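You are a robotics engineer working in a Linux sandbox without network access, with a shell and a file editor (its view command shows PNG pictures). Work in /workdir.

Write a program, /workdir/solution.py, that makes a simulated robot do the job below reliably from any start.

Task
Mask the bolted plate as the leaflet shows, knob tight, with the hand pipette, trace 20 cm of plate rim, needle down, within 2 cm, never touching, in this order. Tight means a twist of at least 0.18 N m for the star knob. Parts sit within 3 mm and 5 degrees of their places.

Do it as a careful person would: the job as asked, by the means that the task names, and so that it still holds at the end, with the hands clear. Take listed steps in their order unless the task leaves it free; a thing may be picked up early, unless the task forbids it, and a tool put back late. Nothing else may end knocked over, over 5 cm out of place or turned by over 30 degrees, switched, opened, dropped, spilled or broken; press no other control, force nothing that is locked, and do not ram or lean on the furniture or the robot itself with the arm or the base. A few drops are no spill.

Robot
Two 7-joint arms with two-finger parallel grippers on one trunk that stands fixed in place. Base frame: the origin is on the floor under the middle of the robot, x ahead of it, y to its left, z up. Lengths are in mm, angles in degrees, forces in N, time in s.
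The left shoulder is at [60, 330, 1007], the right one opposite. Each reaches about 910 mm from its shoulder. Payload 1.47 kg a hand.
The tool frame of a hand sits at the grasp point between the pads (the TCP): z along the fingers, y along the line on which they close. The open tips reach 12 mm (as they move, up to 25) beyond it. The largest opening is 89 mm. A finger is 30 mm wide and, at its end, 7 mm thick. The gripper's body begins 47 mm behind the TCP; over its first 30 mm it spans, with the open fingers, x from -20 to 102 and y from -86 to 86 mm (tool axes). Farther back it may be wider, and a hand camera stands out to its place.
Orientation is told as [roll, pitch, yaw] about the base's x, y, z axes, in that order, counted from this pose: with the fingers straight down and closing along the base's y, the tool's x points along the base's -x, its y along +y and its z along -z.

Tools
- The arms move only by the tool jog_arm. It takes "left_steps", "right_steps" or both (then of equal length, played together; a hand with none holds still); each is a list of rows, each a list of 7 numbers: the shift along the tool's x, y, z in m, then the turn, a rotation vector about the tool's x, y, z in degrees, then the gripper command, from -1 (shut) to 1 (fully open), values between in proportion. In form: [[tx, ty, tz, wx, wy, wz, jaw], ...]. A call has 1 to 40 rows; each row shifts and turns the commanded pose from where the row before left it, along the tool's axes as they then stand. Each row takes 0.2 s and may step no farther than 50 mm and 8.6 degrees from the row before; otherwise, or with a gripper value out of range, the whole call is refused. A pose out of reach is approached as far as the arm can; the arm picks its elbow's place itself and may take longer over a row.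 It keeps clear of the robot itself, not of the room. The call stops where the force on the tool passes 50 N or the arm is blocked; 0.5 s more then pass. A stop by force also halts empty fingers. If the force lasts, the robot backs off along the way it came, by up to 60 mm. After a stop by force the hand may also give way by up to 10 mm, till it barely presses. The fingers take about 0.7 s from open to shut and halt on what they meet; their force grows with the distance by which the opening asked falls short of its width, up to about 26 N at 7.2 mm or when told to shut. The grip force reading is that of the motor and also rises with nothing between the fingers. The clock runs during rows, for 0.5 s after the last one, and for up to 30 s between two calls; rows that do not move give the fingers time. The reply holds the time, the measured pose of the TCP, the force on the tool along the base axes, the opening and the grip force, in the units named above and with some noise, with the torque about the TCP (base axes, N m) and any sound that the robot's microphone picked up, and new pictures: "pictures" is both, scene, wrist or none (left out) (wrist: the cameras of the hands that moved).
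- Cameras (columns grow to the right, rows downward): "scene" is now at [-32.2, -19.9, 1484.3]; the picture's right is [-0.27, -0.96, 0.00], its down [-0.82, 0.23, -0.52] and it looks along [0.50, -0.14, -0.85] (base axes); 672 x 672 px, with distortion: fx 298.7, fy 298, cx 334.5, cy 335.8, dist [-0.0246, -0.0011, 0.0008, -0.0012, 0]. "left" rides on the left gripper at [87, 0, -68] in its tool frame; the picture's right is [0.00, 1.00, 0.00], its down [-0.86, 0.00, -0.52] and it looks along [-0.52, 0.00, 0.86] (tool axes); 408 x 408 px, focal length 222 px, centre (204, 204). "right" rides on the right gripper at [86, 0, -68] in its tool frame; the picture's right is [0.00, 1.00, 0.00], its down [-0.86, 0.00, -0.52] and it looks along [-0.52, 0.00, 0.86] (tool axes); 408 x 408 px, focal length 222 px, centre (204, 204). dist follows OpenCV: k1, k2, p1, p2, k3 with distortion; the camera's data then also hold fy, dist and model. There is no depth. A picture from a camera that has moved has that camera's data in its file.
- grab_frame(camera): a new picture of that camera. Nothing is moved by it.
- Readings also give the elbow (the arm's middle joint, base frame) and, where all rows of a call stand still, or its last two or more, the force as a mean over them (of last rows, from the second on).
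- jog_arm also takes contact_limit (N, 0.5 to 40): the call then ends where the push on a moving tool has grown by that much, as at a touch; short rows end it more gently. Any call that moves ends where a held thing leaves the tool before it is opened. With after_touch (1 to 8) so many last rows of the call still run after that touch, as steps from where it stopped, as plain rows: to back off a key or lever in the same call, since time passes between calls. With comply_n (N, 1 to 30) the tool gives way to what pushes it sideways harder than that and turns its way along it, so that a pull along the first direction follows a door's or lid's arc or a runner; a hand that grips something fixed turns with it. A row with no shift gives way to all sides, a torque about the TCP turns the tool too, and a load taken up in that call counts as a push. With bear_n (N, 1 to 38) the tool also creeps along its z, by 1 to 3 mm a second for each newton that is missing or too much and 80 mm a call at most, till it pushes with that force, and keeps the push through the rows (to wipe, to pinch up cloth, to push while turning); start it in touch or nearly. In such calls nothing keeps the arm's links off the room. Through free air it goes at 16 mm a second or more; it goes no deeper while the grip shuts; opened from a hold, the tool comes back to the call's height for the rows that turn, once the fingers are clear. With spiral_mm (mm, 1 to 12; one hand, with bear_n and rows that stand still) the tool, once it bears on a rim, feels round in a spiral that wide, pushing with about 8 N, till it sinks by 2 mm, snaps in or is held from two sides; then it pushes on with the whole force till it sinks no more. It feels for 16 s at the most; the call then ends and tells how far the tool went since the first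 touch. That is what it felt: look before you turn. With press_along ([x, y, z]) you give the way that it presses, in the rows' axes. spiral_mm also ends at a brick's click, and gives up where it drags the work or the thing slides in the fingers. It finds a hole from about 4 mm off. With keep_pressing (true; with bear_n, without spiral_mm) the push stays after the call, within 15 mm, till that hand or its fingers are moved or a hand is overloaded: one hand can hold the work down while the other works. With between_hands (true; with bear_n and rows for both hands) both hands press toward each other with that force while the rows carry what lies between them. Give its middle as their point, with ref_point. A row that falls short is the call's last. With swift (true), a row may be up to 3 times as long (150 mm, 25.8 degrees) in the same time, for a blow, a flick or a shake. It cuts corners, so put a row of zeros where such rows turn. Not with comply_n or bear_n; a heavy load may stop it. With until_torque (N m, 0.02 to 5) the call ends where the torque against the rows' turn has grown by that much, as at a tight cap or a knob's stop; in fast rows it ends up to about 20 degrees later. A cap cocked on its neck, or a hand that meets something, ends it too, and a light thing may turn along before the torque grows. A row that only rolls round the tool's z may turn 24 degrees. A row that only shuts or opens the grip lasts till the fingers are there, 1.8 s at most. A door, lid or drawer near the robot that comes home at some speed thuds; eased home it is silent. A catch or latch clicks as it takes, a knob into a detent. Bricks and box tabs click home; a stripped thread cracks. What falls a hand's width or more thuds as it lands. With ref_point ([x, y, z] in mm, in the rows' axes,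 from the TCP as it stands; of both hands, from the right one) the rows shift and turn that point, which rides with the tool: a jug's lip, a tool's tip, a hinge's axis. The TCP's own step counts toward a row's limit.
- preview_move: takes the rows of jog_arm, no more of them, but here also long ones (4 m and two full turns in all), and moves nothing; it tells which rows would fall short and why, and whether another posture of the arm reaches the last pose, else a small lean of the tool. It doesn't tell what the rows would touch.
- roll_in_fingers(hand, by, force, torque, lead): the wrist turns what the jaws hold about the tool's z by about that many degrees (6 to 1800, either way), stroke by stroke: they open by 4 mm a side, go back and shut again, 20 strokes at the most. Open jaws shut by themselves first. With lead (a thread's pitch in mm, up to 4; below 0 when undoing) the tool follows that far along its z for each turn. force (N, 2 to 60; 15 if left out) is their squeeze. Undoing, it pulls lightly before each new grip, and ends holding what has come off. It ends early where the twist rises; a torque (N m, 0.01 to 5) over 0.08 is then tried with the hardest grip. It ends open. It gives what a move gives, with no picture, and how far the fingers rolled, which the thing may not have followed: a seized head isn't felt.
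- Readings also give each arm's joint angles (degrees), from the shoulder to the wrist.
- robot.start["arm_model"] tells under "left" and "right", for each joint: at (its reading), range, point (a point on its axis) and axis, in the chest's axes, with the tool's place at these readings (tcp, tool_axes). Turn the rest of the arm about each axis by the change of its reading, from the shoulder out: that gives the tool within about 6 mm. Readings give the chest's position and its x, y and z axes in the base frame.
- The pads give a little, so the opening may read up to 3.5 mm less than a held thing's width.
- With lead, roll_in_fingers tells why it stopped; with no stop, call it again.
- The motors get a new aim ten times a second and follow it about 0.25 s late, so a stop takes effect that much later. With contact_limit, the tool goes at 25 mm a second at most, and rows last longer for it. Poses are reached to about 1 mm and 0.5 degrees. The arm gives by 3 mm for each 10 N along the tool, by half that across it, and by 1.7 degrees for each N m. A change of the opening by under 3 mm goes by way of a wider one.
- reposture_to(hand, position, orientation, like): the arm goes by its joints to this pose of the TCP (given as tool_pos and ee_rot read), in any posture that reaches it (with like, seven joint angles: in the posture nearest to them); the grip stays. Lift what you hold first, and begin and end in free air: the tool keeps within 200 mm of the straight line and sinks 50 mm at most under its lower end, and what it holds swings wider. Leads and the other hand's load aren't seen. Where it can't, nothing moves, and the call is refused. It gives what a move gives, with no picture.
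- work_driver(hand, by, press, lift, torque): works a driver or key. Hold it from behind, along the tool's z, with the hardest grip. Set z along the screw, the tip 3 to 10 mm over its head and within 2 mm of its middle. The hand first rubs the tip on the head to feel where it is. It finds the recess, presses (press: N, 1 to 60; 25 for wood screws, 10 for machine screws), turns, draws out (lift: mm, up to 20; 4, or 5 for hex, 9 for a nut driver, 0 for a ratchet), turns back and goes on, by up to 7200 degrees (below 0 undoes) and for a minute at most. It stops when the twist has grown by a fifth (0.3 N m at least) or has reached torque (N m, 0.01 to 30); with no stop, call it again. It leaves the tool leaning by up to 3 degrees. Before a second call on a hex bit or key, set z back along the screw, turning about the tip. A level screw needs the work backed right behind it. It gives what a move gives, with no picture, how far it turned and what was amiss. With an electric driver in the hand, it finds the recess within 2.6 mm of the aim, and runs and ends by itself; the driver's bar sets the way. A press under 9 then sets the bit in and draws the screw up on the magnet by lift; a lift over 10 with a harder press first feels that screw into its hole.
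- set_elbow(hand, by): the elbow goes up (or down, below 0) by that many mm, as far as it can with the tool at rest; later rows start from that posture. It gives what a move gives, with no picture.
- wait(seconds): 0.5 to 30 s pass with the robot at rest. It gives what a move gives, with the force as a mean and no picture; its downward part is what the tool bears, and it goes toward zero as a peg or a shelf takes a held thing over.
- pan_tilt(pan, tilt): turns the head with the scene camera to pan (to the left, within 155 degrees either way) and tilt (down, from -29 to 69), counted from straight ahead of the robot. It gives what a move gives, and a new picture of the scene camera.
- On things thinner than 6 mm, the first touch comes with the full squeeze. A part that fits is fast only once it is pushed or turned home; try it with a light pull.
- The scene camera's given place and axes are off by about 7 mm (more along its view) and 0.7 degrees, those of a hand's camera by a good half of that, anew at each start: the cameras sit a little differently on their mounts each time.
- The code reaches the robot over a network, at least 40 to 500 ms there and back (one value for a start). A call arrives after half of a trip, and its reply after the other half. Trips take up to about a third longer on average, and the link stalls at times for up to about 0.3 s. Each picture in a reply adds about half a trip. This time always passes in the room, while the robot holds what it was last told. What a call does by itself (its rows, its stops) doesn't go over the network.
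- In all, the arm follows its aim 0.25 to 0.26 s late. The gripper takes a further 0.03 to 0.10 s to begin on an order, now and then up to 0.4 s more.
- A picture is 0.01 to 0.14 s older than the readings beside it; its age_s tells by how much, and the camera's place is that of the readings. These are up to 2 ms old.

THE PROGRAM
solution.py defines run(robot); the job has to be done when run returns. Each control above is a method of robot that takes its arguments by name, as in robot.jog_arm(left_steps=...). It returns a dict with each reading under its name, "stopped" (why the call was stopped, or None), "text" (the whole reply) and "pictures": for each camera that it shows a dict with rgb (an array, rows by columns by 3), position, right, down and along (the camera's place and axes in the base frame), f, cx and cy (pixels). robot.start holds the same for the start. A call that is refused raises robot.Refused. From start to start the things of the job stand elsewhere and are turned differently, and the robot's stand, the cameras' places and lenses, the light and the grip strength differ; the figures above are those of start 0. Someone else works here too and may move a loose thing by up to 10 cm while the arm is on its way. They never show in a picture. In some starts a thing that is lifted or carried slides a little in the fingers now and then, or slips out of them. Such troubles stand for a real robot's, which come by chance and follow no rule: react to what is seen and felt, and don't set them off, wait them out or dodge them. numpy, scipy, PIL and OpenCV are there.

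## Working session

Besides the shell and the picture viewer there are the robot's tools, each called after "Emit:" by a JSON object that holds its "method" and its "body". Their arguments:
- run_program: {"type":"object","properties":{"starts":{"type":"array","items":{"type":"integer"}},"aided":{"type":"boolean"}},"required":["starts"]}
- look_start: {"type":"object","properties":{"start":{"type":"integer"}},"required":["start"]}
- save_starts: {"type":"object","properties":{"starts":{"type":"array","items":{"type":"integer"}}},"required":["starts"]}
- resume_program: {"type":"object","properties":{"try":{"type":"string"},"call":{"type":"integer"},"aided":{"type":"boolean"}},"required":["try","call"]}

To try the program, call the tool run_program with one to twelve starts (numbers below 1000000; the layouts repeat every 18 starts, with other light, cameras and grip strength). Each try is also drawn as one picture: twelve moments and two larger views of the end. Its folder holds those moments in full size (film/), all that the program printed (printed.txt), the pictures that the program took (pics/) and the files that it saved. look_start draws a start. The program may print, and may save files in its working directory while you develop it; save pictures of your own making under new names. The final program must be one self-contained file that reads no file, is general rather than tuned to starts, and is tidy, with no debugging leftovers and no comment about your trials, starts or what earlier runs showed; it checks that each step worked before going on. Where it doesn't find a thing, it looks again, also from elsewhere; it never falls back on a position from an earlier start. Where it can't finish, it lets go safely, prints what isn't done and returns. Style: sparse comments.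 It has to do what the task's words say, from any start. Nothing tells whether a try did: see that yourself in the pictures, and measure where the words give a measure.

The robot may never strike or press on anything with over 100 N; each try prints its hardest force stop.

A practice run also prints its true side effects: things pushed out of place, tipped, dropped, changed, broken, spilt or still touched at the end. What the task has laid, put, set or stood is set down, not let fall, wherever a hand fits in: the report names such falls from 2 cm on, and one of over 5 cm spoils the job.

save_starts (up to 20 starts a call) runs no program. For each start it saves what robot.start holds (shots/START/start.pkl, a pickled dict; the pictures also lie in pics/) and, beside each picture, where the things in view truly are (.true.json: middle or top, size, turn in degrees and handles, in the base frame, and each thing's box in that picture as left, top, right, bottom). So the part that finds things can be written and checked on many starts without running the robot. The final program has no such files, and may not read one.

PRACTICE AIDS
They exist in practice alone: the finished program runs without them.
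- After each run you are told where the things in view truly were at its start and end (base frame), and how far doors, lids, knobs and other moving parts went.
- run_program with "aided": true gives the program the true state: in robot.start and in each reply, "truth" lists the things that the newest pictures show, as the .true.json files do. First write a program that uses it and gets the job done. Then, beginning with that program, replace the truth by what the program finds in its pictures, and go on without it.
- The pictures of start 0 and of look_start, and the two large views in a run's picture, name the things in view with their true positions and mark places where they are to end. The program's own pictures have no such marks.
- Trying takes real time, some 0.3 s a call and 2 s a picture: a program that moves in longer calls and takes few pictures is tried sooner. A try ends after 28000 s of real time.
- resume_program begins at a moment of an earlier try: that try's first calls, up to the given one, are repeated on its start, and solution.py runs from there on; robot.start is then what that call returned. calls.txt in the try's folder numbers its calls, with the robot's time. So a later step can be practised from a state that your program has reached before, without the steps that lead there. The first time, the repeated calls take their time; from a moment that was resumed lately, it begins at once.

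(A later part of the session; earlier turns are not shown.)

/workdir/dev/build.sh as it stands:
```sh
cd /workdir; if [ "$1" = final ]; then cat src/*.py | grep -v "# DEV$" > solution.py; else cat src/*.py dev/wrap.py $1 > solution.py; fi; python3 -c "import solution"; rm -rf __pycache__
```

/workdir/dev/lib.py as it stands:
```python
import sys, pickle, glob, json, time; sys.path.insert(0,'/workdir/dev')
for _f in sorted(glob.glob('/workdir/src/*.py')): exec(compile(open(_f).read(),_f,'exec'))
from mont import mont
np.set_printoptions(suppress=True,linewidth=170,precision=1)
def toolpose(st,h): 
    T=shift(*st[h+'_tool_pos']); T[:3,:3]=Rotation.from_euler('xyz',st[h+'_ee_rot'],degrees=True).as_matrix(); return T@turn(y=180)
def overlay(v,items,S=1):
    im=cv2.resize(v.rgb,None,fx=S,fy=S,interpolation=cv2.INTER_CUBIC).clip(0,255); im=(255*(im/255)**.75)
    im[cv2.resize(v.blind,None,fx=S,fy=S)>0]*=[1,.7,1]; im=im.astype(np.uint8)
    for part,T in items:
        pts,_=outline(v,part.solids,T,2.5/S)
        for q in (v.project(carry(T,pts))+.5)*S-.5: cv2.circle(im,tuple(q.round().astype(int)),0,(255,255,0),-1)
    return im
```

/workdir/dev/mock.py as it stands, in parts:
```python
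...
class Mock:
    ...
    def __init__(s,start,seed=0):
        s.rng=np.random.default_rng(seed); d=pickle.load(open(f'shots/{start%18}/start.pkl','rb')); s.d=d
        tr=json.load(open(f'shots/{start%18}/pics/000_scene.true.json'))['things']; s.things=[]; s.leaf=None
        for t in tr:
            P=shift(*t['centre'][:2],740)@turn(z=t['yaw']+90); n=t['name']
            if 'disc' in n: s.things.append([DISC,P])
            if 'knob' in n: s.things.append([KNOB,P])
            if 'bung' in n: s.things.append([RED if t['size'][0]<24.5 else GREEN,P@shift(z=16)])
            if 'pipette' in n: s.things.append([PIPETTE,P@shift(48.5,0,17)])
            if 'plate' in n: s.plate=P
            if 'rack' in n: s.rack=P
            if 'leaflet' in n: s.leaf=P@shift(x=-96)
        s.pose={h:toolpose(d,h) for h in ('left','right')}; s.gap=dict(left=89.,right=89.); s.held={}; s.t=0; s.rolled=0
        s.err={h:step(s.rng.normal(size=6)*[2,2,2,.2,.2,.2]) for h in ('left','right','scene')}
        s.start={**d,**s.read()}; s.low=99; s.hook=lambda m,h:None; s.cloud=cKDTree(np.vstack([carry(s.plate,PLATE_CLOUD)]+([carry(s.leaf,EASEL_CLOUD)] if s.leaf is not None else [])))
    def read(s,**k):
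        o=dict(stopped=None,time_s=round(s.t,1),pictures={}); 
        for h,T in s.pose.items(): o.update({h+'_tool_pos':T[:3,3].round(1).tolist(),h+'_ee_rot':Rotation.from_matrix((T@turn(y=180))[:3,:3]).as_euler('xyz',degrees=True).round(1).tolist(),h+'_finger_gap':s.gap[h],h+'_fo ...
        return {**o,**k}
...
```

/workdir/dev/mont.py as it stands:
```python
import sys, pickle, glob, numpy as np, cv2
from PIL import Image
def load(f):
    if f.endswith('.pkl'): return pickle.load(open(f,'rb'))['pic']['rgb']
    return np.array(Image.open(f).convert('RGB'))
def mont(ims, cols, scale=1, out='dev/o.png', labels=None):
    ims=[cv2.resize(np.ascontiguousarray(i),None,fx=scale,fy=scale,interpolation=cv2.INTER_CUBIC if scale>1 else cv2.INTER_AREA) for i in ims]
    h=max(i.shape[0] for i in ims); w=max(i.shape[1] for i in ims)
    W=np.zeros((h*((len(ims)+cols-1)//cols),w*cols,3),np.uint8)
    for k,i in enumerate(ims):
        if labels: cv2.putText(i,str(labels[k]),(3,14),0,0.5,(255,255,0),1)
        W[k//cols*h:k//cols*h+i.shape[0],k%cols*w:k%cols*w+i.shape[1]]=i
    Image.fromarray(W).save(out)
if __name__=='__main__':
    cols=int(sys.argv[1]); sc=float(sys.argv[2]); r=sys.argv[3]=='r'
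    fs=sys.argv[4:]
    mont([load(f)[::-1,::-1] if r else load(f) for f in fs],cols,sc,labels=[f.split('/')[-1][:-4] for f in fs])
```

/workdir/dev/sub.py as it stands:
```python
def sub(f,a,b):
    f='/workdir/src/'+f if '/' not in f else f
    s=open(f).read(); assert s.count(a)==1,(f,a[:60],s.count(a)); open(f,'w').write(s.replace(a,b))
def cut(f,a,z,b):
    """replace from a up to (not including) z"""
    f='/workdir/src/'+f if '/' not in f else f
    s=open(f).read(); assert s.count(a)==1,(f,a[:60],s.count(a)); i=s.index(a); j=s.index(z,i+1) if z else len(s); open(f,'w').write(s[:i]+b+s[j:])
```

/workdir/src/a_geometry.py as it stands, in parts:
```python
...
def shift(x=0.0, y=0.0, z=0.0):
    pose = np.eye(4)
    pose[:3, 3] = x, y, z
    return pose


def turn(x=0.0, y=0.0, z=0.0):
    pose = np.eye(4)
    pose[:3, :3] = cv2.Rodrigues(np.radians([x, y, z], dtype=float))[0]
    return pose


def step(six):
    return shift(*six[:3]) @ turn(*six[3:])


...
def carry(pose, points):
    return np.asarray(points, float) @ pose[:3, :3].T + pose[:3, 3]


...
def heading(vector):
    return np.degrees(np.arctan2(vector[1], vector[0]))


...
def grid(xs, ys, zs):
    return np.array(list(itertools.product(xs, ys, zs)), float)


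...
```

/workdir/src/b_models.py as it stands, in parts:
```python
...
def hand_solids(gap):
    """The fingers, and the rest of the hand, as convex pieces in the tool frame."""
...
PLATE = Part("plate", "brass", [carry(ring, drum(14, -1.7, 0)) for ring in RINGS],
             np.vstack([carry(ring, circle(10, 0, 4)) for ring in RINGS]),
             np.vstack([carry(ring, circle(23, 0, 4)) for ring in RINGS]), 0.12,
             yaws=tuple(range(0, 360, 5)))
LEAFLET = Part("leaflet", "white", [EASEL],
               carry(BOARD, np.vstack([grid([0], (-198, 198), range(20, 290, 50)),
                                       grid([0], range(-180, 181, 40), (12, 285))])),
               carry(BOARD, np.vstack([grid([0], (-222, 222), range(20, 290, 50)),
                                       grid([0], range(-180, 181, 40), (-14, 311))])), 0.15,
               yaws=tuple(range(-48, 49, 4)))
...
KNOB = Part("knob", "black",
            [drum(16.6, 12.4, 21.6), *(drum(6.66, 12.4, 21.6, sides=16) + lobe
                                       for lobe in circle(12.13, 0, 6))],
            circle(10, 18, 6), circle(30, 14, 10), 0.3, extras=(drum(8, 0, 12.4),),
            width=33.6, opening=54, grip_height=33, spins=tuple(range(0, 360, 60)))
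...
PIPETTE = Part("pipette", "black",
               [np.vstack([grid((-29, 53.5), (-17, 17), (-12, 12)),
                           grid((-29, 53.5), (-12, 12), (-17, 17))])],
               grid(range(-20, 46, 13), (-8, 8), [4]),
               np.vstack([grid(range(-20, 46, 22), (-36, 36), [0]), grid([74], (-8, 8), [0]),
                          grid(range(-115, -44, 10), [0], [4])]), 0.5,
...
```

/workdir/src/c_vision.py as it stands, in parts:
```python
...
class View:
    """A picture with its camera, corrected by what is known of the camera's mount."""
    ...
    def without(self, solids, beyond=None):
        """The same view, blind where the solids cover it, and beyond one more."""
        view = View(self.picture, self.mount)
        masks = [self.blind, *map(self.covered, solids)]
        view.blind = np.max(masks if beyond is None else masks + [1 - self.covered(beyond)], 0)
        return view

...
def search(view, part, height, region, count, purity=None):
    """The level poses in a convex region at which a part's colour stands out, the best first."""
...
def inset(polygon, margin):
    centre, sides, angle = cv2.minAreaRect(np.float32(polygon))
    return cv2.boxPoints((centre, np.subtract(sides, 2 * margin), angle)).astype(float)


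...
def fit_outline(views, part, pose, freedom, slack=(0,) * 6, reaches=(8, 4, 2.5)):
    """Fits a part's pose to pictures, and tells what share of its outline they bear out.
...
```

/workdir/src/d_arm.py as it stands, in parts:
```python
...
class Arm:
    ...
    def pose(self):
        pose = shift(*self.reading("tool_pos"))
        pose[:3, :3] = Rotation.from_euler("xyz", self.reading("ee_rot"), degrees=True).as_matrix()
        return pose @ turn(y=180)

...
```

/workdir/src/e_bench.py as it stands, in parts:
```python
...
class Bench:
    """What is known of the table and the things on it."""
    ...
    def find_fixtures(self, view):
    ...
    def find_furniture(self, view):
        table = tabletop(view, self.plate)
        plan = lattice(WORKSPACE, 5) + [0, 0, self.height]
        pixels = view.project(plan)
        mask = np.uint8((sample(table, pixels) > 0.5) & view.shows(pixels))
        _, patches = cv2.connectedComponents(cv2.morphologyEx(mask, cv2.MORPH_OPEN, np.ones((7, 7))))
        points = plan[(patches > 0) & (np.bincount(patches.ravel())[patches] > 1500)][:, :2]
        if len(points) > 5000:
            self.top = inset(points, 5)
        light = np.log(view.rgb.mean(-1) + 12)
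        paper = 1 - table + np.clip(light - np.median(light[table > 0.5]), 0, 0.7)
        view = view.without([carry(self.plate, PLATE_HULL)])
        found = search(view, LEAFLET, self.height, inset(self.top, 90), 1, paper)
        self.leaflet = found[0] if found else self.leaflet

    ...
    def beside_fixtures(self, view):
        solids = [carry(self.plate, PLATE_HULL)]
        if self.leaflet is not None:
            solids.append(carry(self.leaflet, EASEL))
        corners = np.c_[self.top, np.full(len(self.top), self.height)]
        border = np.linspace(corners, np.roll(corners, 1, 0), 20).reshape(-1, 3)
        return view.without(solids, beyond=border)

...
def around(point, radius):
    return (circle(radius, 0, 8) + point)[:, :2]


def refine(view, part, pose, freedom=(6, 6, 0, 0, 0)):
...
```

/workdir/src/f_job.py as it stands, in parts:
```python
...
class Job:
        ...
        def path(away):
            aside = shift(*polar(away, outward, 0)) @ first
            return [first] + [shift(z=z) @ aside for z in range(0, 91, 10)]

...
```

```bash
cd /workdir && python3 - <<'E'
import sys; sys.path.insert(0,'dev')
from sub import *
sub('e_bench.py','''        found = search(view, LEAFLET, self.height, inset(self.top, 90), 1, paper)
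''','''        behind = carry(self.plate, grid((120, 400), (-230, 230), [0]))[:, :2]
        found = search(view, LEAFLET, self.height, behind, 1, paper)
''')
sub('dev/mock.py',"tilt=0)","tilt=0,foot_top_z=[0,0])")
E
bash dev/build.sh; (timeout 500 python3 dev/mock.py 3 2>&1 | tail -5) & (timeout 500 python3 dev/mock.py 4 2>&1 | tail -5); wait; grep -h '^\[' /tmp/mock[34]/log.txt | grep -E 'trace|AGAIN|failed' | cut -c1-170;  grep needle /tmp/mock3/log.txt | head -3
```

```text
Trying again: no loose disc was found.
Trying again: no loose disc was found.
Stopped: no loose disc was found. Not done: put the disc on, tighten the knob, click a red bung into ring 1, click a red bung into ring 2, click a red bung into ring 3, click a red bung into ring 4, click a red bung into ring 5, click a green bung into ring 6, click a green bung into ring 7, click a green bung into ring 8, click a green bung into ring 9, trace the rim, put the pipette back.
cpu 71 sim 188.8 pics 41
3 lowest clearance 25.0
cpu 82 sim 424.2 pics 67
4 lowest clearance 13.9
[17] AGAIN no loose disc was found
[25] AGAIN no loose disc was found
[33] AGAIN no loose disc was found
[59] trace 4.4020144844470295 [array([ 418.9, -541.8,  822.2]), array([ 633.5, -399.3,  840.9])] [-21, 58]
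```

```bash
cd /workdir && cat > dev/t2.py <<'E'
exec(open('/workdir/dev/lib.py').read())
for fn in sorted(glob.glob('runs/009_*/v_000*')+glob.glob('runs/011_*/v_000*')):
    d=pickle.load(open(fn,'rb')); v=View(d['pic']); B=Bench(); B.find_fixtures(v); o=[]
    L=B.leaflet
    for c in (.3,.4,.5,.6,.7,.8,.9,1.):
        LEAFLET.contrast=c; B.leaflet=None; B.find_furniture(v)
        if B.leaflet is None: break
    LEAFLET.contrast=.15
    print(fn[5:16],c,(inv(B.plate)@L)[:2,3],round(heading(L[:,0])),end=' | ')
E
python3 dev/t2.py
```

```text
009_start0/ 0.7 [227.8 229. ] -4 | 009_start11 0.4 [227.7  50.2] -8 | 009_start12 0.8 [256.5 172.3] -4 | 009_start13 0.6 [212.4 -37. ] 8 | 009_start15 0.8 [168.8 -30.5] 0 | 009_start17 0.7 [202.   32.7] -20 | 009_start3/ 0.7 [262.2 179.1] 4 | 009_start4/ 0.5 [168.8  35.5] -32 | 009_start6/ 0.7 [233.9 128.1] -8 | 011_start1/ 0.7 [255.4  27.9] 0 | 011_start11 0.4 [227.7  50.2] -8 | 011_start2/ 0.8 [220.2 136. ] -8 | 011_start3/ 0.7 [261.2 178.8] 4 | 011_start4/ 0.5 [168.7  35.5] -32 | 011_start5/ 0.6 [246.8 -15.7] -4 | 
```

```bash
cd /workdir && python3 - <<'E'
import sys; sys.path.insert(0,'dev')
from sub import *
sub('e_bench.py','(-230, 230)','(-330, 330)')
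sub('b_models.py','(-14, 311))])), 0.15,','(-14, 311))])), 0.2,')
sub('dev/mock.py',"s.things=[]; s.leaf=None","s.things=[]; s.leaf=shift(*{3:(825,79)}.get(start%18,(660,-116)),740)")
E
bash dev/build.sh; cat > dev/sum.py <<'E'
import sys,re,glob
for r in sorted(glob.glob(sys.argv[1])):
    print('==',r[5:])
    for l in open(r+'/log.txt'):
        l=l.rstrip()
        m=re.search(r'gauge \[(.*?)\] (\S+) .*true \[(.*)\] tilt (\S+) vs (\S+)',l)
        if m:
            g=list(map(float,m[1].split())); v=list(map(float,m[3].split()))
            if max(map(abs,v))<2.2 and abs(float(m[4])-float(m[5]))<2 and max(map(abs,g))<2.5 and float(m[2])>.5: continue
        elif re.search(r'left (disc|knob|\w+ bung) ',l):
            m=re.search(r' (\S+) \[(.*)\]',l.split('left')[1]); v=list(map(float,m[2].split()))
            if float(m[1])>.7 and max(map(abs,v))<2: continue
        elif not re.search(r'gauge|AGAIN|failed|feel|trace |thud|pop|crack|left the tool|plan .* inf',l): continue
        print(re.sub(r' +',' ',l).replace('array','')[:int(sys.argv[2]) if len(sys.argv)>2 else 130])
E
```

```text
(no output)
```

Emit:
{"method": "run_program", "body": {"starts": [1,6,7,8,9,10,12,13], "aided": true}}

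```text
start 1: the program ran to its end; ended at 686 s after 277 calls; force stops 0; side effects: none; picture: runs/012_start1/film.png
truly, at the start (base frame, mm): masking disc middle [553.0, 181.0, 751.0], turned -95.0 degrees; star knob middle [315.0, -593.0, 752.0], turned -88.0 degrees; masking bung middle [274.0, 226.0, 762.0], turned -87.0 degrees; masking bung middle [276.0, 178.0, 762.0], turned -87.0 degrees; masking bung middle [279.0, 131.0, 762.0], turned -87.0 degrees; masking bung middle [322.0, 229.0, 762.0], turned -87.0 degrees; masking bung middle [324.0, 181.0, 762.0], turned -87.0 degrees; masking bung middle [327.0, 133.0, 762.0], turned -87.0 degrees; masking bung middle [370.0, 231.0, 762.0], turned -87.0 degrees; masking bung middle [372.0, 183.0, 762.0], turned -87.0 degrees; masking bung middle [375.0, 135.0, 762.0], turned -87.0 degrees; hand pipette middle [478.0, -518.0, 757.0], turned -127.0 degrees; bolted seat plate middle [413.0, -150.0, 791.0], turned -90.0 degrees; plug rack middle [324.0, 181.0, 748.0], turned -87.0 degrees; leaflet middle [749.0, -123.0, 873.0], turned -90.0 degrees
truly, at the end (base frame, mm): masking disc middle [416.0, -150.0, 784.0], turned -110.0 degrees; star knob middle [415.0, -150.0, 807.0], turned -25.0 degrees; masking bung middle [515.0, -98.0, 790.0], turned -179.0 degrees; masking bung middle [524.0, -150.0, 790.0], turned -160.0 degrees; masking bung middle [490.0, -54.0, 790.0], turned -177.0 degrees; masking bung middle [490.0, -246.0, 790.0], turned -132.0 degrees; masking bung middle [515.0, -202.0, 790.0], turned -119.0 degrees; masking bung middle [541.0, -247.0, 810.0], turned 132.0 degrees; masking bung middle [427.0, -331.0, 812.0], turned -132.0 degrees; masking bung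 middle [541.0, -53.0, 810.0], turned -106.0 degrees; masking bung middle [427.0, 31.0, 812.0], turned -134.0 degrees; hand pipette middle [480.0, -521.0, 757.0], turned -128.0 degrees; bolted seat plate middle [413.0, -150.0, 791.0], turned -90.0 degrees
cpu 98 sim 685.7 pics 68

start 6: the program ran to its end; ended at 704 s after 262 calls; force stops 0; side effects: none; picture: runs/012_start6/film.png
truly, at the start (base frame, mm): masking disc middle [489.0, 162.0, 751.0], turned -102.0 degrees; star knob middle [245.0, -436.0, 752.0], turned -70.0 degrees; masking bung middle [251.0, 233.0, 762.0], turned -88.0 degrees; masking bung middle [253.0, 185.0, 762.0], turned -88.0 degrees; masking bung middle [254.0, 137.0, 762.0], turned -88.0 degrees; masking bung middle [299.0, 235.0, 762.0], turned -88.0 degrees; masking bung middle [300.0, 187.0, 762.0], turned -88.0 degrees; masking bung middle [302.0, 139.0, 762.0], turned -88.0 degrees; masking bung middle [347.0, 237.0, 762.0], turned -88.0 degrees; masking bung middle [348.0, 189.0, 762.0], turned -88.0 degrees; masking bung middle [350.0, 141.0, 762.0], turned -88.0 degrees; hand pipette middle [469.0, -443.0, 757.0], turned -114.0 degrees; bolted seat plate middle [413.0, -150.0, 791.0], turned -90.0 degrees; plug rack middle [300.0, 187.0, 748.0], turned -88.0 degrees; leaflet middle [725.0, -33.0, 873.0], turned -100.0 degrees
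truly, at the end (base frame, mm): masking disc middle [416.0, -150.0, 784.0], turned -146.0 degrees; star knob middle [415.0, -150.0, 807.0], turned -84.0 degrees; masking bung middle [524.0, -150.0, 790.0], turned -177.0 degrees; masking bung middle [515.0, -98.0, 790.0], turned -179.0 degrees; masking bung middle [515.0, -202.0, 790.0], turned -131.0 degrees; masking bung middle [490.0, -246.0, 790.0], turned -175.0 degrees; masking bung middle [490.0, -54.0, 790.0], turned -147.0 degrees; masking bung middle [541.0, -247.0, 810.0], turned 152.0 degrees; masking bung middle [427.0, -331.0, 812.0], turned -135.0 degrees; masking bung middle [541.0, -53.0, 810.0], turned -107.0 degrees; masking bung middle [427.0, 31.0, 812.0], turned -119.0 degrees; hand pipette middle [469.0, -443.0, 757.0], turned -114.0 degrees; bolted seat plate middle [413.0, -150.0, 791.0], turned -90.0 degrees
cpu 108 sim 704.2 pics 71

start 7: the program ran to its end; ended at 735 s after 275 calls; force stops 0; side effects: none; picture: runs/012_start7/film.png
truly, at the start (base frame, mm): masking disc middle [493.0, 226.0, 751.0], turned -77.0 degrees; star knob middle [416.0, -575.0, 752.0], turned -106.0 degrees; masking bung middle [251.0, 247.0, 762.0], turned -84.0 degrees; masking bung middle [256.0, 199.0, 762.0], turned -84.0 degrees; masking bung middle [261.0, 152.0, 762.0], turned -84.0 degrees; masking bung middle [299.0, 252.0, 762.0], turned -84.0 degrees; masking bung middle [304.0, 204.0, 762.0], turned -84.0 degrees; masking bung middle [308.0, 156.0, 762.0], turned -84.0 degrees; masking bung middle [347.0, 257.0, 762.0], turned -84.0 degrees; masking bung middle [351.0, 209.0, 762.0], turned -84.0 degrees; masking bung middle [356.0, 161.0, 762.0], turned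 -84.0 degrees; hand pipette middle [459.0, -509.0, 757.0], turned -85.0 degrees; bolted seat plate middle [413.0, -150.0, 791.0], turned -90.0 degrees; plug rack middle [304.0, 204.0, 748.0], turned -84.0 degrees; leaflet middle [735.0, 4.0, 873.0], turned -84.0 degrees
truly, at the end (base frame, mm): masking disc middle [415.0, -150.0, 784.0], turned -116.0 degrees; star knob middle [415.0, -150.0, 807.0], turned -88.0 degrees; masking bung middle [524.0, -150.0, 790.0], turned -159.0 degrees; masking bung middle [490.0, -54.0, 790.0], turned -39.0 degrees; masking bung middle [515.0, -98.0, 790.0], turned -97.0 degrees; masking bung middle [515.0, -202.0, 790.0], turned -148.0 degrees; masking bung middle [490.0, -246.0, 790.0], turned -173.0 degrees; masking bung middle [541.0, -247.0, 810.0], turned -165.0 degrees; masking bung middle [427.0, -331.0, 812.0], turned -148.0 degrees; masking bung middle [427.0, 31.0, 812.0], turned -82.0 degrees; masking bung middle [541.0, -53.0, 810.0], turned -121.0 degrees; hand pipette middle [461.0, -507.0, 757.0], turned -85.0 degrees; bolted seat plate middle [413.0, -150.0, 791.0], turned -90.0 degrees
Trying again: the disc slipped out of the fingers.
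cpu 95 sim 734.6 pics 76

start 8: the program ran to its end; ended at 670 s after 262 calls; force stops 0; side effects: none; picture: runs/012_start8/film.png
truly, at the start (base frame, mm): masking disc middle [538.0, 194.0, 751.0], turned -92.0 degrees; star knob middle [278.0, -440.0, 752.0], turned -89.0 degrees; masking bung middle [257.0, 253.0, 762.0], turned -96.0 degrees; masking bung middle [253.0, 206.0, 762.0], turned -96.0 degrees; masking bung middle [248.0, 158.0, 762.0], turned -96.0 degrees; masking bung middle [305.0, 249.0, 762.0], turned -96.0 degrees; masking bung middle [300.0, 201.0, 762.0], turned -96.0 degrees; masking bung middle [296.0, 153.0, 762.0], turned -96.0 degrees; masking bung middle [353.0, 244.0, 762.0], turned -96.0 degrees; masking bung middle [348.0, 196.0, 762.0], turned -96.0 degrees; masking bung middle [343.0, 148.0, 762.0], turned -96.0 degrees; hand pipette middle [473.0, -489.0, 757.0], turned -91.0 degrees; bolted seat plate middle [413.0, -150.0, 791.0], turned -90.0 degrees; leaflet middle [755.0, -148.0, 873.0], turned -97.0 degrees; plug rack middle [300.0, 201.0, 748.0], turned -96.0 degrees
truly, at the end (base frame, mm): masking disc middle [415.0, -150.0, 784.0], turned -91.0 degrees; star knob middle [415.0, -150.0, 807.0], turned -148.0 degrees; masking bung middle [490.0, -54.0, 790.0], turned -124.0 degrees; masking bung middle [524.0, -150.0, 790.0], turned -168.0 degrees; masking bung middle [515.0, -202.0, 790.0], turned -152.0 degrees; masking bung middle [490.0, -246.0, 790.0], turned 142.0 degrees; masking bung middle [515.0, -98.0, 790.0], turned 175.0 degrees; masking bung middle [541.0, -247.0, 810.0], turned -124.0 degrees; masking bung middle [541.0, -53.0, 810.0], turned -87.0 degrees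; masking bung middle [348.0, 197.0, 762.0], turned -95.0 degrees; masking bung middle [344.0, 149.0, 762.0], turned -95.0 degrees; hand pipette middle [473.0, -489.0, 757.0], turned -91.0 degrees; bolted seat plate middle [413.0, -150.0, 791.0], turned -90.0 degrees
Trying again: the green bung could not be picked up.
Trying again: the green bung could not be picked up.
Trying again: the green bung could not be picked up.
Stopped: the green bung could not be picked up. Not done: click a green bung into ring 8, click a green bung into ring 9, trace the rim, put the pipette back.
cpu 111 sim 670.0 pics 75

start 9: the program ran to its end; ended at 742 s after 286 calls; force stops 0; side effects: none; picture: runs/012_start9/film.png
truly, at the start (base frame, mm): masking disc middle [525.0, 232.0, 751.0], turned -61.0 degrees; star knob middle [331.0, -487.0, 752.0], turned -68.0 degrees; masking bung middle [271.0, 289.0, 762.0], turned -84.0 degrees; masking bung middle [276.0, 241.0, 762.0], turned -84.0 degrees; masking bung middle [281.0, 194.0, 762.0], turned -84.0 degrees; masking bung middle [319.0, 294.0, 762.0], turned -84.0 degrees; masking bung middle [324.0, 247.0, 762.0], turned -84.0 degrees; masking bung middle [329.0, 199.0, 762.0], turned -84.0 degrees; masking bung middle [366.0, 300.0, 762.0], turned -84.0 degrees; masking bung middle [372.0, 252.0, 762.0], turned -84.0 degrees; masking bung middle [377.0, 204.0, 762.0], turned -84.0 degrees; hand pipette middle [487.0, -480.0, 757.0], turned -114.0 degrees; bolted seat plate middle [413.0, -150.0, 791.0], turned -90.0 degrees; leaflet middle [664.0, -111.0, 873.0], turned -102.0 degrees; plug rack middle [324.0, 247.0, 748.0], turned -84.0 degrees
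truly, at the end (base frame, mm): masking disc middle [416.0, -150.0, 784.0], turned -91.0 degrees; star knob middle [415.0, -150.0, 807.0], turned -29.0 degrees; masking bung middle [490.0, -54.0, 790.0], turned -176.0 degrees; masking bung middle [524.0, -150.0, 790.0], turned -173.0 degrees; masking bung middle [515.0, -98.0, 790.0], turned -143.0 degrees; masking bung middle [490.0, -246.0, 790.0], turned -133.0 degrees; masking bung middle [515.0, -202.0, 790.0], turned -157.0 degrees; masking bung middle [541.0, -53.0, 810.0], turned -43.0 degrees; masking bung middle [427.0, 31.0, 812.0], turned -132.0 degrees; masking bung middle [427.0, -331.0, 812.0], turned -115.0 degrees; masking bung middle [541.0, -247.0, 810.0], turned -81.0 degrees; hand pipette middle [489.0, -479.0, 757.0], turned -115.0 degrees; bolted seat plate middle [413.0, -150.0, 791.0], turned -90.0 degrees
cpu 106 sim 742.2 pics 73

start 10: the program ran to its end; ended at 722 s after 295 calls; force stops 0; side effects: none; picture: runs/012_start10/film.png
truly, at the start (base frame, mm): masking disc middle [516.0, 213.0, 751.0], turned -100.0 degrees; star knob middle [383.0, -547.0, 752.0], turned -103.0 degrees; masking bung middle [283.0, 300.0, 762.0], turned -101.0 degrees; masking bung middle [274.0, 252.0, 762.0], turned -101.0 degrees; masking bung middle [266.0, 205.0, 762.0], turned -101.0 degrees; masking bung middle [330.0, 291.0, 762.0], turned -101.0 degrees; masking bung middle [322.0, 244.0, 762.0], turned -101.0 degrees; masking bung middle [313.0, 197.0, 762.0], turned -101.0 degrees; masking bung middle [378.0, 282.0, 762.0], turned -101.0 degrees; masking bung middle [369.0, 235.0, 762.0], turned -101.0 degrees; masking bung middle [360.0, 188.0, 762.0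], turned -101.0 degrees; hand pipette middle [340.0, -478.0, 757.0], turned -97.0 degrees; bolted seat plate middle [413.0, -150.0, 791.0], turned -90.0 degrees; leaflet middle [746.0, -127.0, 873.0], turned -94.0 degrees; plug rack middle [322.0, 244.0, 748.0], turned -101.0 degrees
truly, at the end (base frame, mm): masking disc middle [415.0, -149.0, 784.0], turned -115.0 degrees; star knob middle [415.0, -150.0, 807.0], turned -26.0 degrees; masking bung middle [490.0, -246.0, 790.0], turned -145.0 degrees; masking bung middle [515.0, -98.0, 790.0], turned 168.0 degrees; masking bung middle [524.0, -150.0, 790.0], turned -155.0 degrees; masking bung middle [490.0, -54.0, 790.0], turned -83.0 degrees; masking bung middle [515.0, -202.0, 790.0], turned 171.0 degrees; masking bung middle [541.0, -53.0, 810.0], turned -165.0 degrees; masking bung middle [541.0, -247.0, 810.0], turned -117.0 degrees; masking bung middle [427.0, 31.0, 812.0], turned -133.0 degrees; masking bung middle [427.0, -331.0, 812.0], turned -148.0 degrees; hand pipette middle [340.0, -478.0, 757.0], turned -97.0 degrees; bolted seat plate middle [413.0, -150.0, 791.0], turned -90.0 degrees
cpu 98 sim 721.9 pics 76

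start 12: the program ran to its end; ended at 735 s after 267 calls; force stops 0; side effects: none; picture: runs/012_start12/film.png
truly, at the start (base frame, mm): masking disc middle [512.0, 129.0, 751.0], turned -91.0 degrees; star knob middle [270.0, -530.0, 752.0], turned -84.0 degrees; masking bung middle [244.0, 288.0, 762.0], turned -85.0 degrees; masking bung middle [248.0, 240.0, 762.0], turned -85.0 degrees; masking bung middle [252.0, 192.0, 762.0], turned -85.0 degrees; masking bung middle [292.0, 292.0, 762.0], turned -85.0 degrees; masking bung middle [296.0, 244.0, 762.0], turned -85.0 degrees; masking bung middle [300.0, 196.0, 762.0], turned -85.0 degrees; masking bung middle [340.0, 296.0, 762.0], turned -85.0 degrees; masking bung middle [344.0, 248.0, 762.0], turned -85.0 degrees; masking bung middle [348.0, 200.0, 762.0], turned -85.0 degrees; hand pipette middle [440.0, -471.0, 757.0], turned -72.0 degrees; bolted seat plate middle [413.0, -150.0, 791.0], turned -90.0 degrees; plug rack middle [296.0, 244.0, 748.0], turned -85.0 degrees
truly, at the end (base frame, mm): masking disc middle [416.0, -150.0, 784.0], turned -113.0 degrees; star knob middle [415.0, -150.0, 807.0], turned -29.0 degrees; masking bung middle [490.0, -54.0, 790.0], turned -128.0 degrees; masking bung middle [524.0, -150.0, 790.0], turned -174.0 degrees; masking bung middle [515.0, -98.0, 790.0], turned 169.0 degrees; masking bung middle [490.0, -246.0, 790.0], turned -174.0 degrees; masking bung middle [515.0, -202.0, 790.0], turned -158.0 degrees; masking bung middle [541.0, -53.0, 810.0], turned -91.0 degrees; masking bung middle [427.0, -331.0, 812.0], turned -161.0 degrees; masking bung middle [427.0, 31.0, 812.0], turned -100.0 degrees; masking bung middle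 [541.0, -247.0, 810.0], turned -166.0 degrees; hand pipette middle [440.0, -471.0, 757.0], turned -72.0 degrees; bolted seat plate middle [413.0, -150.0, 791.0], turned -90.0 degrees
cpu 102 sim 734.9 pics 72

start 13: the program ran to its end; ended at 722 s after 290 calls; force stops 0; side effects: none; picture: runs/012_start13/film.png
truly, at the start (base frame, mm): masking disc middle [548.0, 166.0, 751.0], turned -116.0 degrees; star knob middle [249.0, -452.0, 752.0], turned -54.0 degrees; masking bung middle [258.0, 283.0, 762.0], turned -76.0 degrees; masking bung middle [269.0, 237.0, 762.0], turned -76.0 degrees; masking bung middle [280.0, 190.0, 762.0], turned -76.0 degrees; masking bung middle [305.0, 295.0, 762.0], turned -76.0 degrees; masking bung middle [316.0, 248.0, 762.0], turned -76.0 degrees; masking bung middle [327.0, 201.0, 762.0], turned -76.0 degrees; masking bung middle [351.0, 306.0, 762.0], turned -76.0 degrees; masking bung middle [362.0, 259.0, 762.0], turned -76.0 degrees; masking bung middle [374.0, 213.0, 762.0], turned -76.0 degrees; hand pipette middle [448.0, -443.0, 757.0], turned -59.0 degrees; bolted seat plate middle [413.0, -150.0, 791.0], turned -90.0 degrees; plug rack middle [316.0, 248.0, 748.0], turned -76.0 degrees; leaflet middle [705.0, -176.0, 873.0], turned -80.0 degrees
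truly, at the end (base frame, mm): masking disc middle [415.0, -151.0, 784.0], turned -132.0 degrees; star knob middle [415.0, -150.0, 807.0], turned -29.0 degrees; masking bung middle [490.0, -54.0, 790.0], turned -136.0 degrees; masking bung middle [524.0, -150.0, 790.0], turned -165.0 degrees; masking bung middle [515.0, -98.0, 790.0], turned -104.0 degrees; masking bung middle [490.0, -246.0, 790.0], turned -120.0 degrees; masking bung middle [515.0, -202.0, 790.0], turned -129.0 degrees; masking bung middle [541.0, -53.0, 810.0], turned -83.0 degrees; masking bung middle [427.0, -331.0, 812.0], turned -153.0 degrees; masking bung middle [427.0, 31.0, 812.0], turned -106.0 degrees; masking bung middle [541.0, -247.0, 810.0], turned -172.0 degrees; hand pipette middle [445.0, -440.0, 757.0], turned -58.0 degrees; bolted seat plate middle [413.0, -150.0, 791.0], turned -90.0 degrees
cpu 104 sim 722.0 pics 70
```

```bash
cd /workdir && python3 dev/sum.py 'runs/012_*' 112 | head -120; grep -B4 -A6 AGAIN runs/012_start7/log.txt | grep -v PIC | cut -c1-250
```

```text
== 012_start1
[23] gauge [ 3.4 2.9 -0.2] 0.96 gap 13.5 true [1.2 0.5 2.5] tilt 24 vs 23.5
[27] gauge [ 2.5 1.8 -0.2] 0.86 gap 13.7 true [1.2 1. 1.3] tilt 22 vs 22.4
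[47] gauge [ 3. 1.1 -0.4] 0.95 gap 16.6 true [ 1.9 -0.5 0.9] tilt 45 vs 45.4
[51] feel [-1.6 0.8 0.5] ['snap']
[59] trace 0.3495664952260262 [([ 493.1, -368.7, 826.1]), ([ 593.6, -118.8, 846.7])] [30, 92]
[61] gauge [-0.6 0.3 -2.7] 0.66 gap 33.9 true [-0.9 0.7 0.4] tilt 0 vs 0.3
[62] gauge [ 0.2 -0.1 -0. ] 0.61 gap 33.9 true [-0.1 0.4 2.1] tilt 3 vs 0.1
[63] gauge [ 0.3 0.5 -0.6] 0.57 gap 33.9 true [0.3 0.6 2.6] tilt 2 vs 0.3
[64] gauge [ 0.6 0.2 -0.7] 0.6 gap 33.9 true [ 0. -0.3 2.4] tilt 3 vs 0.5
[65] gauge [ 0.1 0.6 -0.4] 0.65 gap 33.9 true [-0.4 -0.2 2.6] tilt 2 vs 0.4
[66] gauge [ 0.4 0.7 -0.9] 0.61 gap 33.9 true [0.4 0.3 2.9] tilt 3 vs 0.3
[67] gauge [0.1 0.3 0.4] 0.65 gap 33.9 true [0.2 0.1 2.8] tilt 3 vs 0.1
[68] gauge [ 0. -0.7 2.1] 0.78 gap 33.9 true [-0.2 0.4 2.8] tilt 93 vs 90.0
== 012_start10
[39] feel [-0.5 0.4 -0. ] ['snap']
[59] grasp failed 49.8
[61] grasp failed 49.8
[63] grasp failed 49.8
[64] plan pipette left inf [ 279. -391.8 756.1] [ 754.2 -73.1 768.1 0. 0. -157.3]
[67] trace 0.35243587496745915 [([ 493.7, -368.6, 826.1]), ([ 593.3, -118.3, 846.7])] [30, 93]
[68] gauge [ 0.5 0.2 -3.2] 0.57 gap 33.8 true [ 0.2 -0.1 1.3] tilt 0 vs 0.3
[69] gauge [ 0.2 -0.1 0.3] 0.68 gap 33.8 true [-0.1 0.5 3.2] tilt 3 vs 0.4
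[70] gauge [-0.1 0.5 -0.3] 0.59 gap 33.8 true [-0.1 0. 3.1] tilt 3 vs 0.2
[71] gauge [0. 0.5 0.2] 0.64 gap 33.8 true [-0.5 0.3 3.7] tilt 3 vs 0.1
[72] gauge [ 0.6 0.9 -0.7] 0.61 gap 33.8 true [ 0.1 -0.3 3.4] tilt 3 vs 0.1
[73] gauge [ 0.2 0.3 -0.1] 0.67 gap 33.8 true [-0. -0.1 2.8] tilt 3 vs 0.1
[74] gauge [ 0.1 0.6 -0.3] 0.62 gap 33.8 true [-0.6 -0.3 3.4] tilt 3 vs 0.3
[75] gauge [ 0.3 0.8 -0.4] 0.62 gap 33.8 true [-0.1 0.1 3.5] tilt 3 vs 0.1
[76] gauge [0.2 0.1 2.8] 0.76 gap 33.8 true [-0.5 -0.2 3.2] tilt 93 vs 90.0
== 012_start12
[16] gauge [-1.6 -2.5 1.2] 0.6 gap 31.6 true [-0. 0.9 -1.4] tilt 0 vs 0.3
[16] feel [ 0.8 -0.5 -5.1] []
[21] feel [-1.4 0.3 7.5] []
[29] gauge [ 2.5 2.1 -0.3] 0.95 gap 14.1 true [ 1.3 -0. 1.2] tilt 23 vs 23.0
[33] feel [-1.3 -0.1 0.8] ['snap']
[49] feel [ 0.8 -0.4 1.6] ['snap']
[63] trace 0.3566546006240153 [([ 511. , -356.8, 828.2]), ([ 593.4, -101.6, 845.8])] [36, 95]
== 012_start13
[14] feel [-0.1 -0.4 -0.3] []
[25] gauge [ 1.4 2.9 -0.8] 0.97 gap 13.8 true [ 1.1 -0. 2.3] tilt 23 vs 23.3
[29] gauge [ 1.7 1.8 -0.9] 0.96 gap 13.8 true [1.8 0.1 2.3] tilt 23 vs 22.8
[33] feel [-0.3 -0.6 0.5] ['snap']
[45] gauge [2.4 3. 1.9] 0.76 gap 16.6 true [ 0.4 -1.6 1.6] tilt 45 vs 44.9
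[53] feel [-1.1 0.4 -0.4] ['snap']
[61] trace 0.3725087577891095 [([ 510.2, -357. , 827.2]), ([ 592. , -101.7, 844.9])] [36, 95]
[62] gauge [ 0.7 -5.7 0.8] 0.69 gap 34.2 true [ 1.3 -0.3 -3.7] tilt 0 vs 0.2
== 012_start6
[26] gauge [ 1.4 2.6 -1.4] 0.93 gap 13.9 true [-0.5 -0.2 0.9] tilt 23 vs 23.4
[38] gauge [ 2.8 3.1 -0.1] 0.86 gap 14.1 true [ 0.6 -0.3 1.4] tilt 20 vs 20.3
[42] gauge [ 1.6 2.7 -0.7] 0.95 gap 14.1 true [ 0.6 -0. 1.6] tilt 20 vs 20.1
[46] gauge [-2.2 -0.8 -2.4] 0.52 gap 16.8 true [-1.1 -3.4 0.1] tilt 45 vs 45.0
[46] feel [-3.1 -1.6 -1.1] ['snap']
[55] left green bung 0.97 [ 2. -1.5 2. ]
[62] trace 0.35892298959953534 [([ 494.9, -367.9, 826.7]), ([ 592.5, -116.9, 847.3])] [30, 93]
[63] gauge [-0.8 -1.8 3.3] 0.55 gap 34.0 true [-0.1 0.5 0.2] tilt 0 vs 0.1
[64] gauge [0.3 0.2 0.1] 0.59 gap 34.0 true [ 0.9 -0.3 0.1] tilt 3 vs 0.2
[65] gauge [ 1.9 2.8 -6.6] 0.59 gap 34.0 true [ 1.8 -0.3 -0.9] tilt 3 vs 0.1
[66] gauge [-0.2 0.4 -0.1] 0.66 gap 34.0 true [-0.9 0.4 2.6] tilt 3 vs 0.3
[67] gauge [-0.5 -0.3 0.8] 0.66 gap 34.0 true [-1. -0.3 2.3] tilt 3 vs 0.0
[68] gauge [-0.3 -0.1 0.5] 0.68 gap 34.0 true [-0.7 -0.2 2.6] tilt 3 vs 0.1
[69] gauge [-0.7 0.3 1.3] 0.67 gap 34.0 true [-0.9 -0.3 2.9] tilt 3 vs 0.2
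[70] gauge [-0.6 -0.4 1.6] 0.71 gap 34.0 true [-0.3 -0.3 2.7] tilt 3 vs 0.2
[71] gauge [-1.9 -0.3 5.4] 0.58 gap 34.0 true [-1.7 -0.7 2.6] tilt 93 vs 90.0
== 012_start7
jog_arm r 15 t 105.0 [499.0, 98.4, 900.1] [-0.2, 0.4, -148.8] F [1.5, -1.4, 1.1] gap 0.0 q [38, 31, 9, 86, -5, 6
[13] AGAIN the disc slipped out of the fingers
[20] press 5 [ 0.2 -0.1 0.7] ['thud'] [-1.1 0.5 0.2]
[25] press 8 [-0.5 -0.1 7.6] ['thud'] [ 0. -0. 1.]
[37] feel [-0.9 -0.3 0.1] ['snap']
[42] plan red bung right inf [303.6 204.1 755.6] [586.7 65.5 785.1 0. 0. -65.5]
[67] trace 0.3479074347384294 [([ 510. , -357. , 828.2]), ([ 593.4, -102.1, 845.8])] [36, 95]
== 012_start8
[31] feel [-0.8 0.6 0.2] ['snap']
[49] plan green bung left inf [348.3 195.8 755.8] [318. -24.9 785.3 0. 0. 24.9]
[50] plan green bung left inf [344. 149. 755.8] [336.7 -32.5 785.3 0. 0. 32.5]
[51] plan green bung left inf [344.4 148.7 755.8] [337.2 -32.5 785.3 0. 0. 32.5]
[52] plan green bung left inf [344.4 148.7 755.8] [337.2 -32.5 785.3 0. 0. 32.5]
[53] plan green bung left inf [349. 196.5 755.8] [318.4 -24.8 785.3 0. 0. 24.8]
[54] plan green bung left inf [344.4 148.4 755.8] [337.5 -32.5 785.3 0. 0. 32.5]
[54] AGAIN the green bung could not be picked up
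[56] plan green bung left inf [344.4 148.4 755.8] [337.5 -32.5 785.3 0. 0. 32.5]
[57] plan green bung left inf [348.9 196.5 755.8] [318.3 -24.8 785.3 0. 0. 24.8]
[58] plan green bung left inf [344.4 148.6 755.8] [337.3 -32.5 785.3 0. 0. 32.5]
[59] plan green bung left inf [344.3 148.6 755.8] [337.3 -32.5 785.3 0. 0. 32.5]
[60] plan green bung left inf [344.4 148.6 755.8] [337.3 -32.5 785.3 0. 0. 32.5]
[61] plan green bung left inf [344.5 148.5 755.8] [337.5 -32.5 785.3 0. 0. 32.5]
[61] AGAIN the green bung could not be picked up
[63] plan green bung left inf [344.5 148.5 755.8] [337.5 -32.5 785.3 0. 0. 32.5]
[64] plan green bung left inf [344.5 148.4 755.8] [337.5 -32.5 785.3 0. 0. 32.5]
[65] plan green bung left inf [349.1 196.3 755.8] [318.5 -24.8 785.3 0. 0. 24.8]
[66] plan green bung left inf [348.9 196.4 755.8] [318.3 -24.8 785.3 0. 0. 24.8]
[67] plan green bung left inf [344.6 148.3 755.8] [337.6 -32.5 785.3 0. 0. 32.5]
[68] plan green bung left inf [344.5 148.5 755.8] [337.4 -32.5 785.3 0. 0. 32.5]
[68] AGAIN the green bung could not be picked up
[70] plan green bung left inf [344.5 148.5 755.8] [337.4 -32.5 785.3 0. 0. 32.5]
[71] plan green bung left inf [344.5 148.5 755.8] [337.4 -32.5 785.3 0. 0. 32.5]
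[72] plan green bung left inf [344.5 148.6 755.8] [337.4 -32.5 785.3 0. 0. 32.5]
[73] plan green bung left inf [344.5 148.6 755.8] [337.4 -32.5 785.3 0. 0. 32.5]
[74] plan green bung left inf [344.7 148.6 755.8] [337.6 -32.5 785.3 0. 0. 32.5]
[75] plan green bung left inf [344.3 148.4 755.8] [337.3 -32.5 785.3 0. 0. 32.5]
== 012_start9
[24] gauge [ 2.4 2.6 -0.2] 0.9 gap 13.9 true [0.1 0.1 0.9] tilt 23 vs 23.1
[36] feel [-1.1 -0.3 -0.1] ['snap']
[58] gauge [0.6 3.1 2.1] 0.73 gap 16.8 true [-1.1 0.2 1. ] tilt 24 vs 23.5
[64] trace 5.2594904486169165 [([ 593.3, -166.1, 847.9]), ([485.4, 73.6, 825.8])] [44, 108]
[68] gauge [-3.1 -2.2 0.8] 0.61 gap 33.8 true [-2.3 -0.7 -0.1] tilt 1 vs 0.2
[69] gauge [ 0.3 1.7 -3. ] 0.87 gap 33.8 true [ 0.8 -0.3 1.5] tilt 2 vs 0.2
[70] gauge [-0.6 -1.3 2.6] 0.63 gap 33.8 true [ 0.1 -0.1 2.3] tilt 1 vs 0.3
[13]   close disc [493.2 226.1 750.6] err [ 0.2  0.1 -0.4] 58.6 -0.3 -0.5
jog_arm r 1  t 99.2 [494.0, 226.4, 769.3] [-0.1, -0.2, -135.0] F [0.8, -0.7, 0.7] gap 32.1 q [48, 64, 10, 50, -10, 66, 11]  
jog_arm r 7  t 101.5 [493.6, 226.4, 822.3] [-0.1, -0.2, -135.0] F [0.1, 0.0, -1.1] gap 32.1 q [48, 61, 10, 48, -9, 72, 10]  
jog_arm r 15  t 105.0 [499.0, 98.4, 900.1] [-0.2, 0.4, -148.8] F [1.5, -1.4, 1.1] gap 0.0 q [38, 31, 9, 86, -5, 63, 16] thud stopped in row 7 (right hand): the held thing left the tool; the commanded pose is now the measured one
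[13] AGAIN the disc slipped out of the fingers
jog_arm r 33  t 114.2 [225.4, -671.8, 1082.4] [0.1, -0.1, 115.6] F [0.5, 0.3, -0.3] gap 0.0 q [-22, -24, -34, 117, -13, 84, 13]  
reposture_to r 0 {'like': [-64.21053589604422, 0.0, 0.0, 116.7, -13.2, 83.7, 12.8], 'position': [225.4, -671.8, 1082.4], 'orientation': [0.1, -0.1, 115.6]} t 119.2 [225.3, -671.6, 1082.2] [0.0, 0.1, 115.8] F [-0.1, 0.0, -0.1] gap 0.0 q [-66, -19, 1, 
jog_arm r 37  t 127.4 [482.8, 187.3, 907.8] [-0.2, 10.1, -129.2] F [0.2, -1.0, -0.4] gap 0.0 q [22, 42, 41, 81, -31, 59, 17]  
```

```bash
cd /workdir && grep -E 'pipette' runs/012_start10/log.txt | cut -c1-120; grep -h 'close' runs/012_*/log.txt | python3 -c "
import sys,re,numpy as np,collections
np.set_printoptions(precision=1,suppress=True)
D=collections.defaultdict(list)
for l in sys.stdin:
    m=re.search(r'close (\w+).*err \[(.*)\] (\S+) (\S+) (\S+)',l); D[m[1]].append([*map(float,m[2].split()),*map(float,m.groups()[2:])])
for k,v in D.items(): v=np.array(v); print(k,len(v),np.median(v,0),v.std(0),np.sort(v[:,3])[:4])
"
cat > dev/ph.py <<'E'
exec(open('/workdir/dev/lib.py').read())
r=sys.argv[1]; mounts={}; B=Bench()
for l in open(r+'/log.txt'):
    m=re.match(r'\[(\d+)\] calib (\w+) \S+ \[(.*?)\] (\S+) \[(.*)\]',l)
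    if m: mounts[m[2]]=step(np.array(m[5].split(),float)); P=shift(*np.array(m[3].split(),float))@turn(z=float(m[4]))
d=pickle.load(open(r+'/v_000_scene.pkl','rb')); v=View(d['pic']); B.find_fixtures(v); m=inv(v.pose)@P@inv(B.plate)@v.pose; B.plate=P
mounts['scene']=m@fit_outline([View(d['pic'],m)],PLATE,P,(0,)*6,(8,8,15,.7,.7,.7),(3,2)).mount
B.find_furniture(View(d['pic'],mounts['scene'])); print('leaf',B.leaflet[:2,3],heading(B.leaflet[:,0]),B.top.round().tolist())
ims=[]
for n in map(int,sys.argv[2:]):
    f=glob.glob(f'{r}/v_{n:03d}_*')[0]; h=f.split('_')[-1][:-4]; d=pickle.load(open(f,'rb')); v=View(d['pic'],mounts[h])
    for a in ('left','right') if h=='scene' else (h,):
        fi,b=hand_solids(d['st'][a+'_finger_gap']); v=v.without([carry(toolpose(d['st'],a),x) for x in fi+b[:1]])
    w=B.beside_fixtures(v); reg=B.top if h=='scene' else around(toolpose(d['st'],h)[:3,3],200); it=[]
    for part in (PIPETTE,KNOB):
        for rough in search(w,part,B.height+part.rest,reg,4):
            fit=refine(w,part,rough); print(n,part.name,fit.pose[:2,3],round(heading(fit.pose[:,0])),round(fit.borne,2)); it.append((part,fit.pose))
    ims.append(overlay(w,it,1) if h!='scene' else overlay(w,it,1)[130:538,200:608])
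mont(ims,3)
E
python3 dev/ph.py runs/012_start8 0 48 49;
```

```text
[57] plan pipette right 0.0 [ 392.7 -484.6  756.1] [366.7 -24.9 768.1   0.    0.   17.9]
[58]   seen pipette [ 343.8 -478.4  756.1] err [ 3.8 -0.4 -0.9] 0.0
[59]   close pipette [ 340.2 -478.2  756.1] err [ 0.2 -0.2 -0.9] 80.4 -4.0 2.1
[59] plan pipette right 0.0 [ 391.9 -484.3  756.1] [365.9 -24.9 768.1   0.    0.   17.9]
[60]   seen pipette [ 351.8 -479.4  756.1] err [11.8 -1.4 -0.9] 0.0
[61]   close pipette [ 340.1 -478.5  756.1] err [ 0.1 -0.5 -0.9] 72.7 -13.7 -0.4
[61] plan pipette right 0.0 [ 399.9 -485.4  756.1] [373.6 -24.6 768.1   0.    0.   17.5]
[62]   seen pipette [ 344.  -478.3  756.1] err [ 4.  -0.3 -0.9] 0.0
[63]   close pipette [ 340.2 -478.2  756.1] err [ 0.2 -0.2 -0.9] 75.2 -4.5 1.1
[63] plan pipette right 0.0 [ 392.1 -484.2  756.1] [366.  -24.9 768.1   0.    0.   17.9]
[64] plan pipette left inf [ 279.  -391.8  756.1] [ 754.2  -73.1  768.1    0.     0.  -157.3]
[65] plan pipette right 0.5 [ 389.1 -479.9  756.1] [361.4 -24.5 768.1   0.    0.   17.2]
[66]   seen pipette [ 340.5 -478.3  756.1] err [ 0.5 -0.3 -0.9] 0.0
[67]   close pipette [ 340.1 -478.3  756.1] err [ 0.1 -0.3 -0.9] 71.6 -2.8 -0.9
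disc 9 [ 0.   0.6 -0.4 60.4  0.  -0.2] [0.4 0.5 0.3 8.3 0.9 1. ] [47.7 48.2 56.4 58.6]
knob 8 [ 0.4  0.  -1.  83.3 -0.3 -0.1] [0.5 0.4 0.4 9.1 0.7 1.2] [64.4 76.2 79.5 82. ]
red 40 [ 0.  -0.8 -0.5 88.8 -0.2  0.2] [0.6 0.7 0.4 4.1 0.8 1.1] [76.9 78.5 79.1 80.9]
green 30 [-0.3 -0.2 -0.6 87.   0.1  0.5] [0.6 0.7 0.3 3.  1.  1.2] [82.  82.4 82.6 83.8]
pipette 10 [ 0.2 -0.1 -0.9 74.7 -0.8 -0.1] [0.5 0.5 0.3 4.7 4.3 1. ] [64.4 71.6 72.7 72.9]
leaf [ 669.6 -150.7] -4.0 [[204.0, -797.0], [885.0, -801.0], [892.0, 477.0], [211.0, 481.0]]
0 pipette [ 520.7 -490.1] -2 0.76
0 pipette [ 277.5 -426.6] 73 0.37
0 knob [ 280.1 -438.9] 6 0.71
0 knob [ 509.1 -467.9] 7 0.44
0 knob [ 557.4 -484. ] 18 0.31
0 knob [300.6 205.1] -8 0.35
49 knob [342.8 197.1] 57 0.39
49 knob [303.2 162.9] 6 0.17
49 knob [342.4 147.5] -63 0.18
49 knob [290.6 196. ] -35 0.14
```

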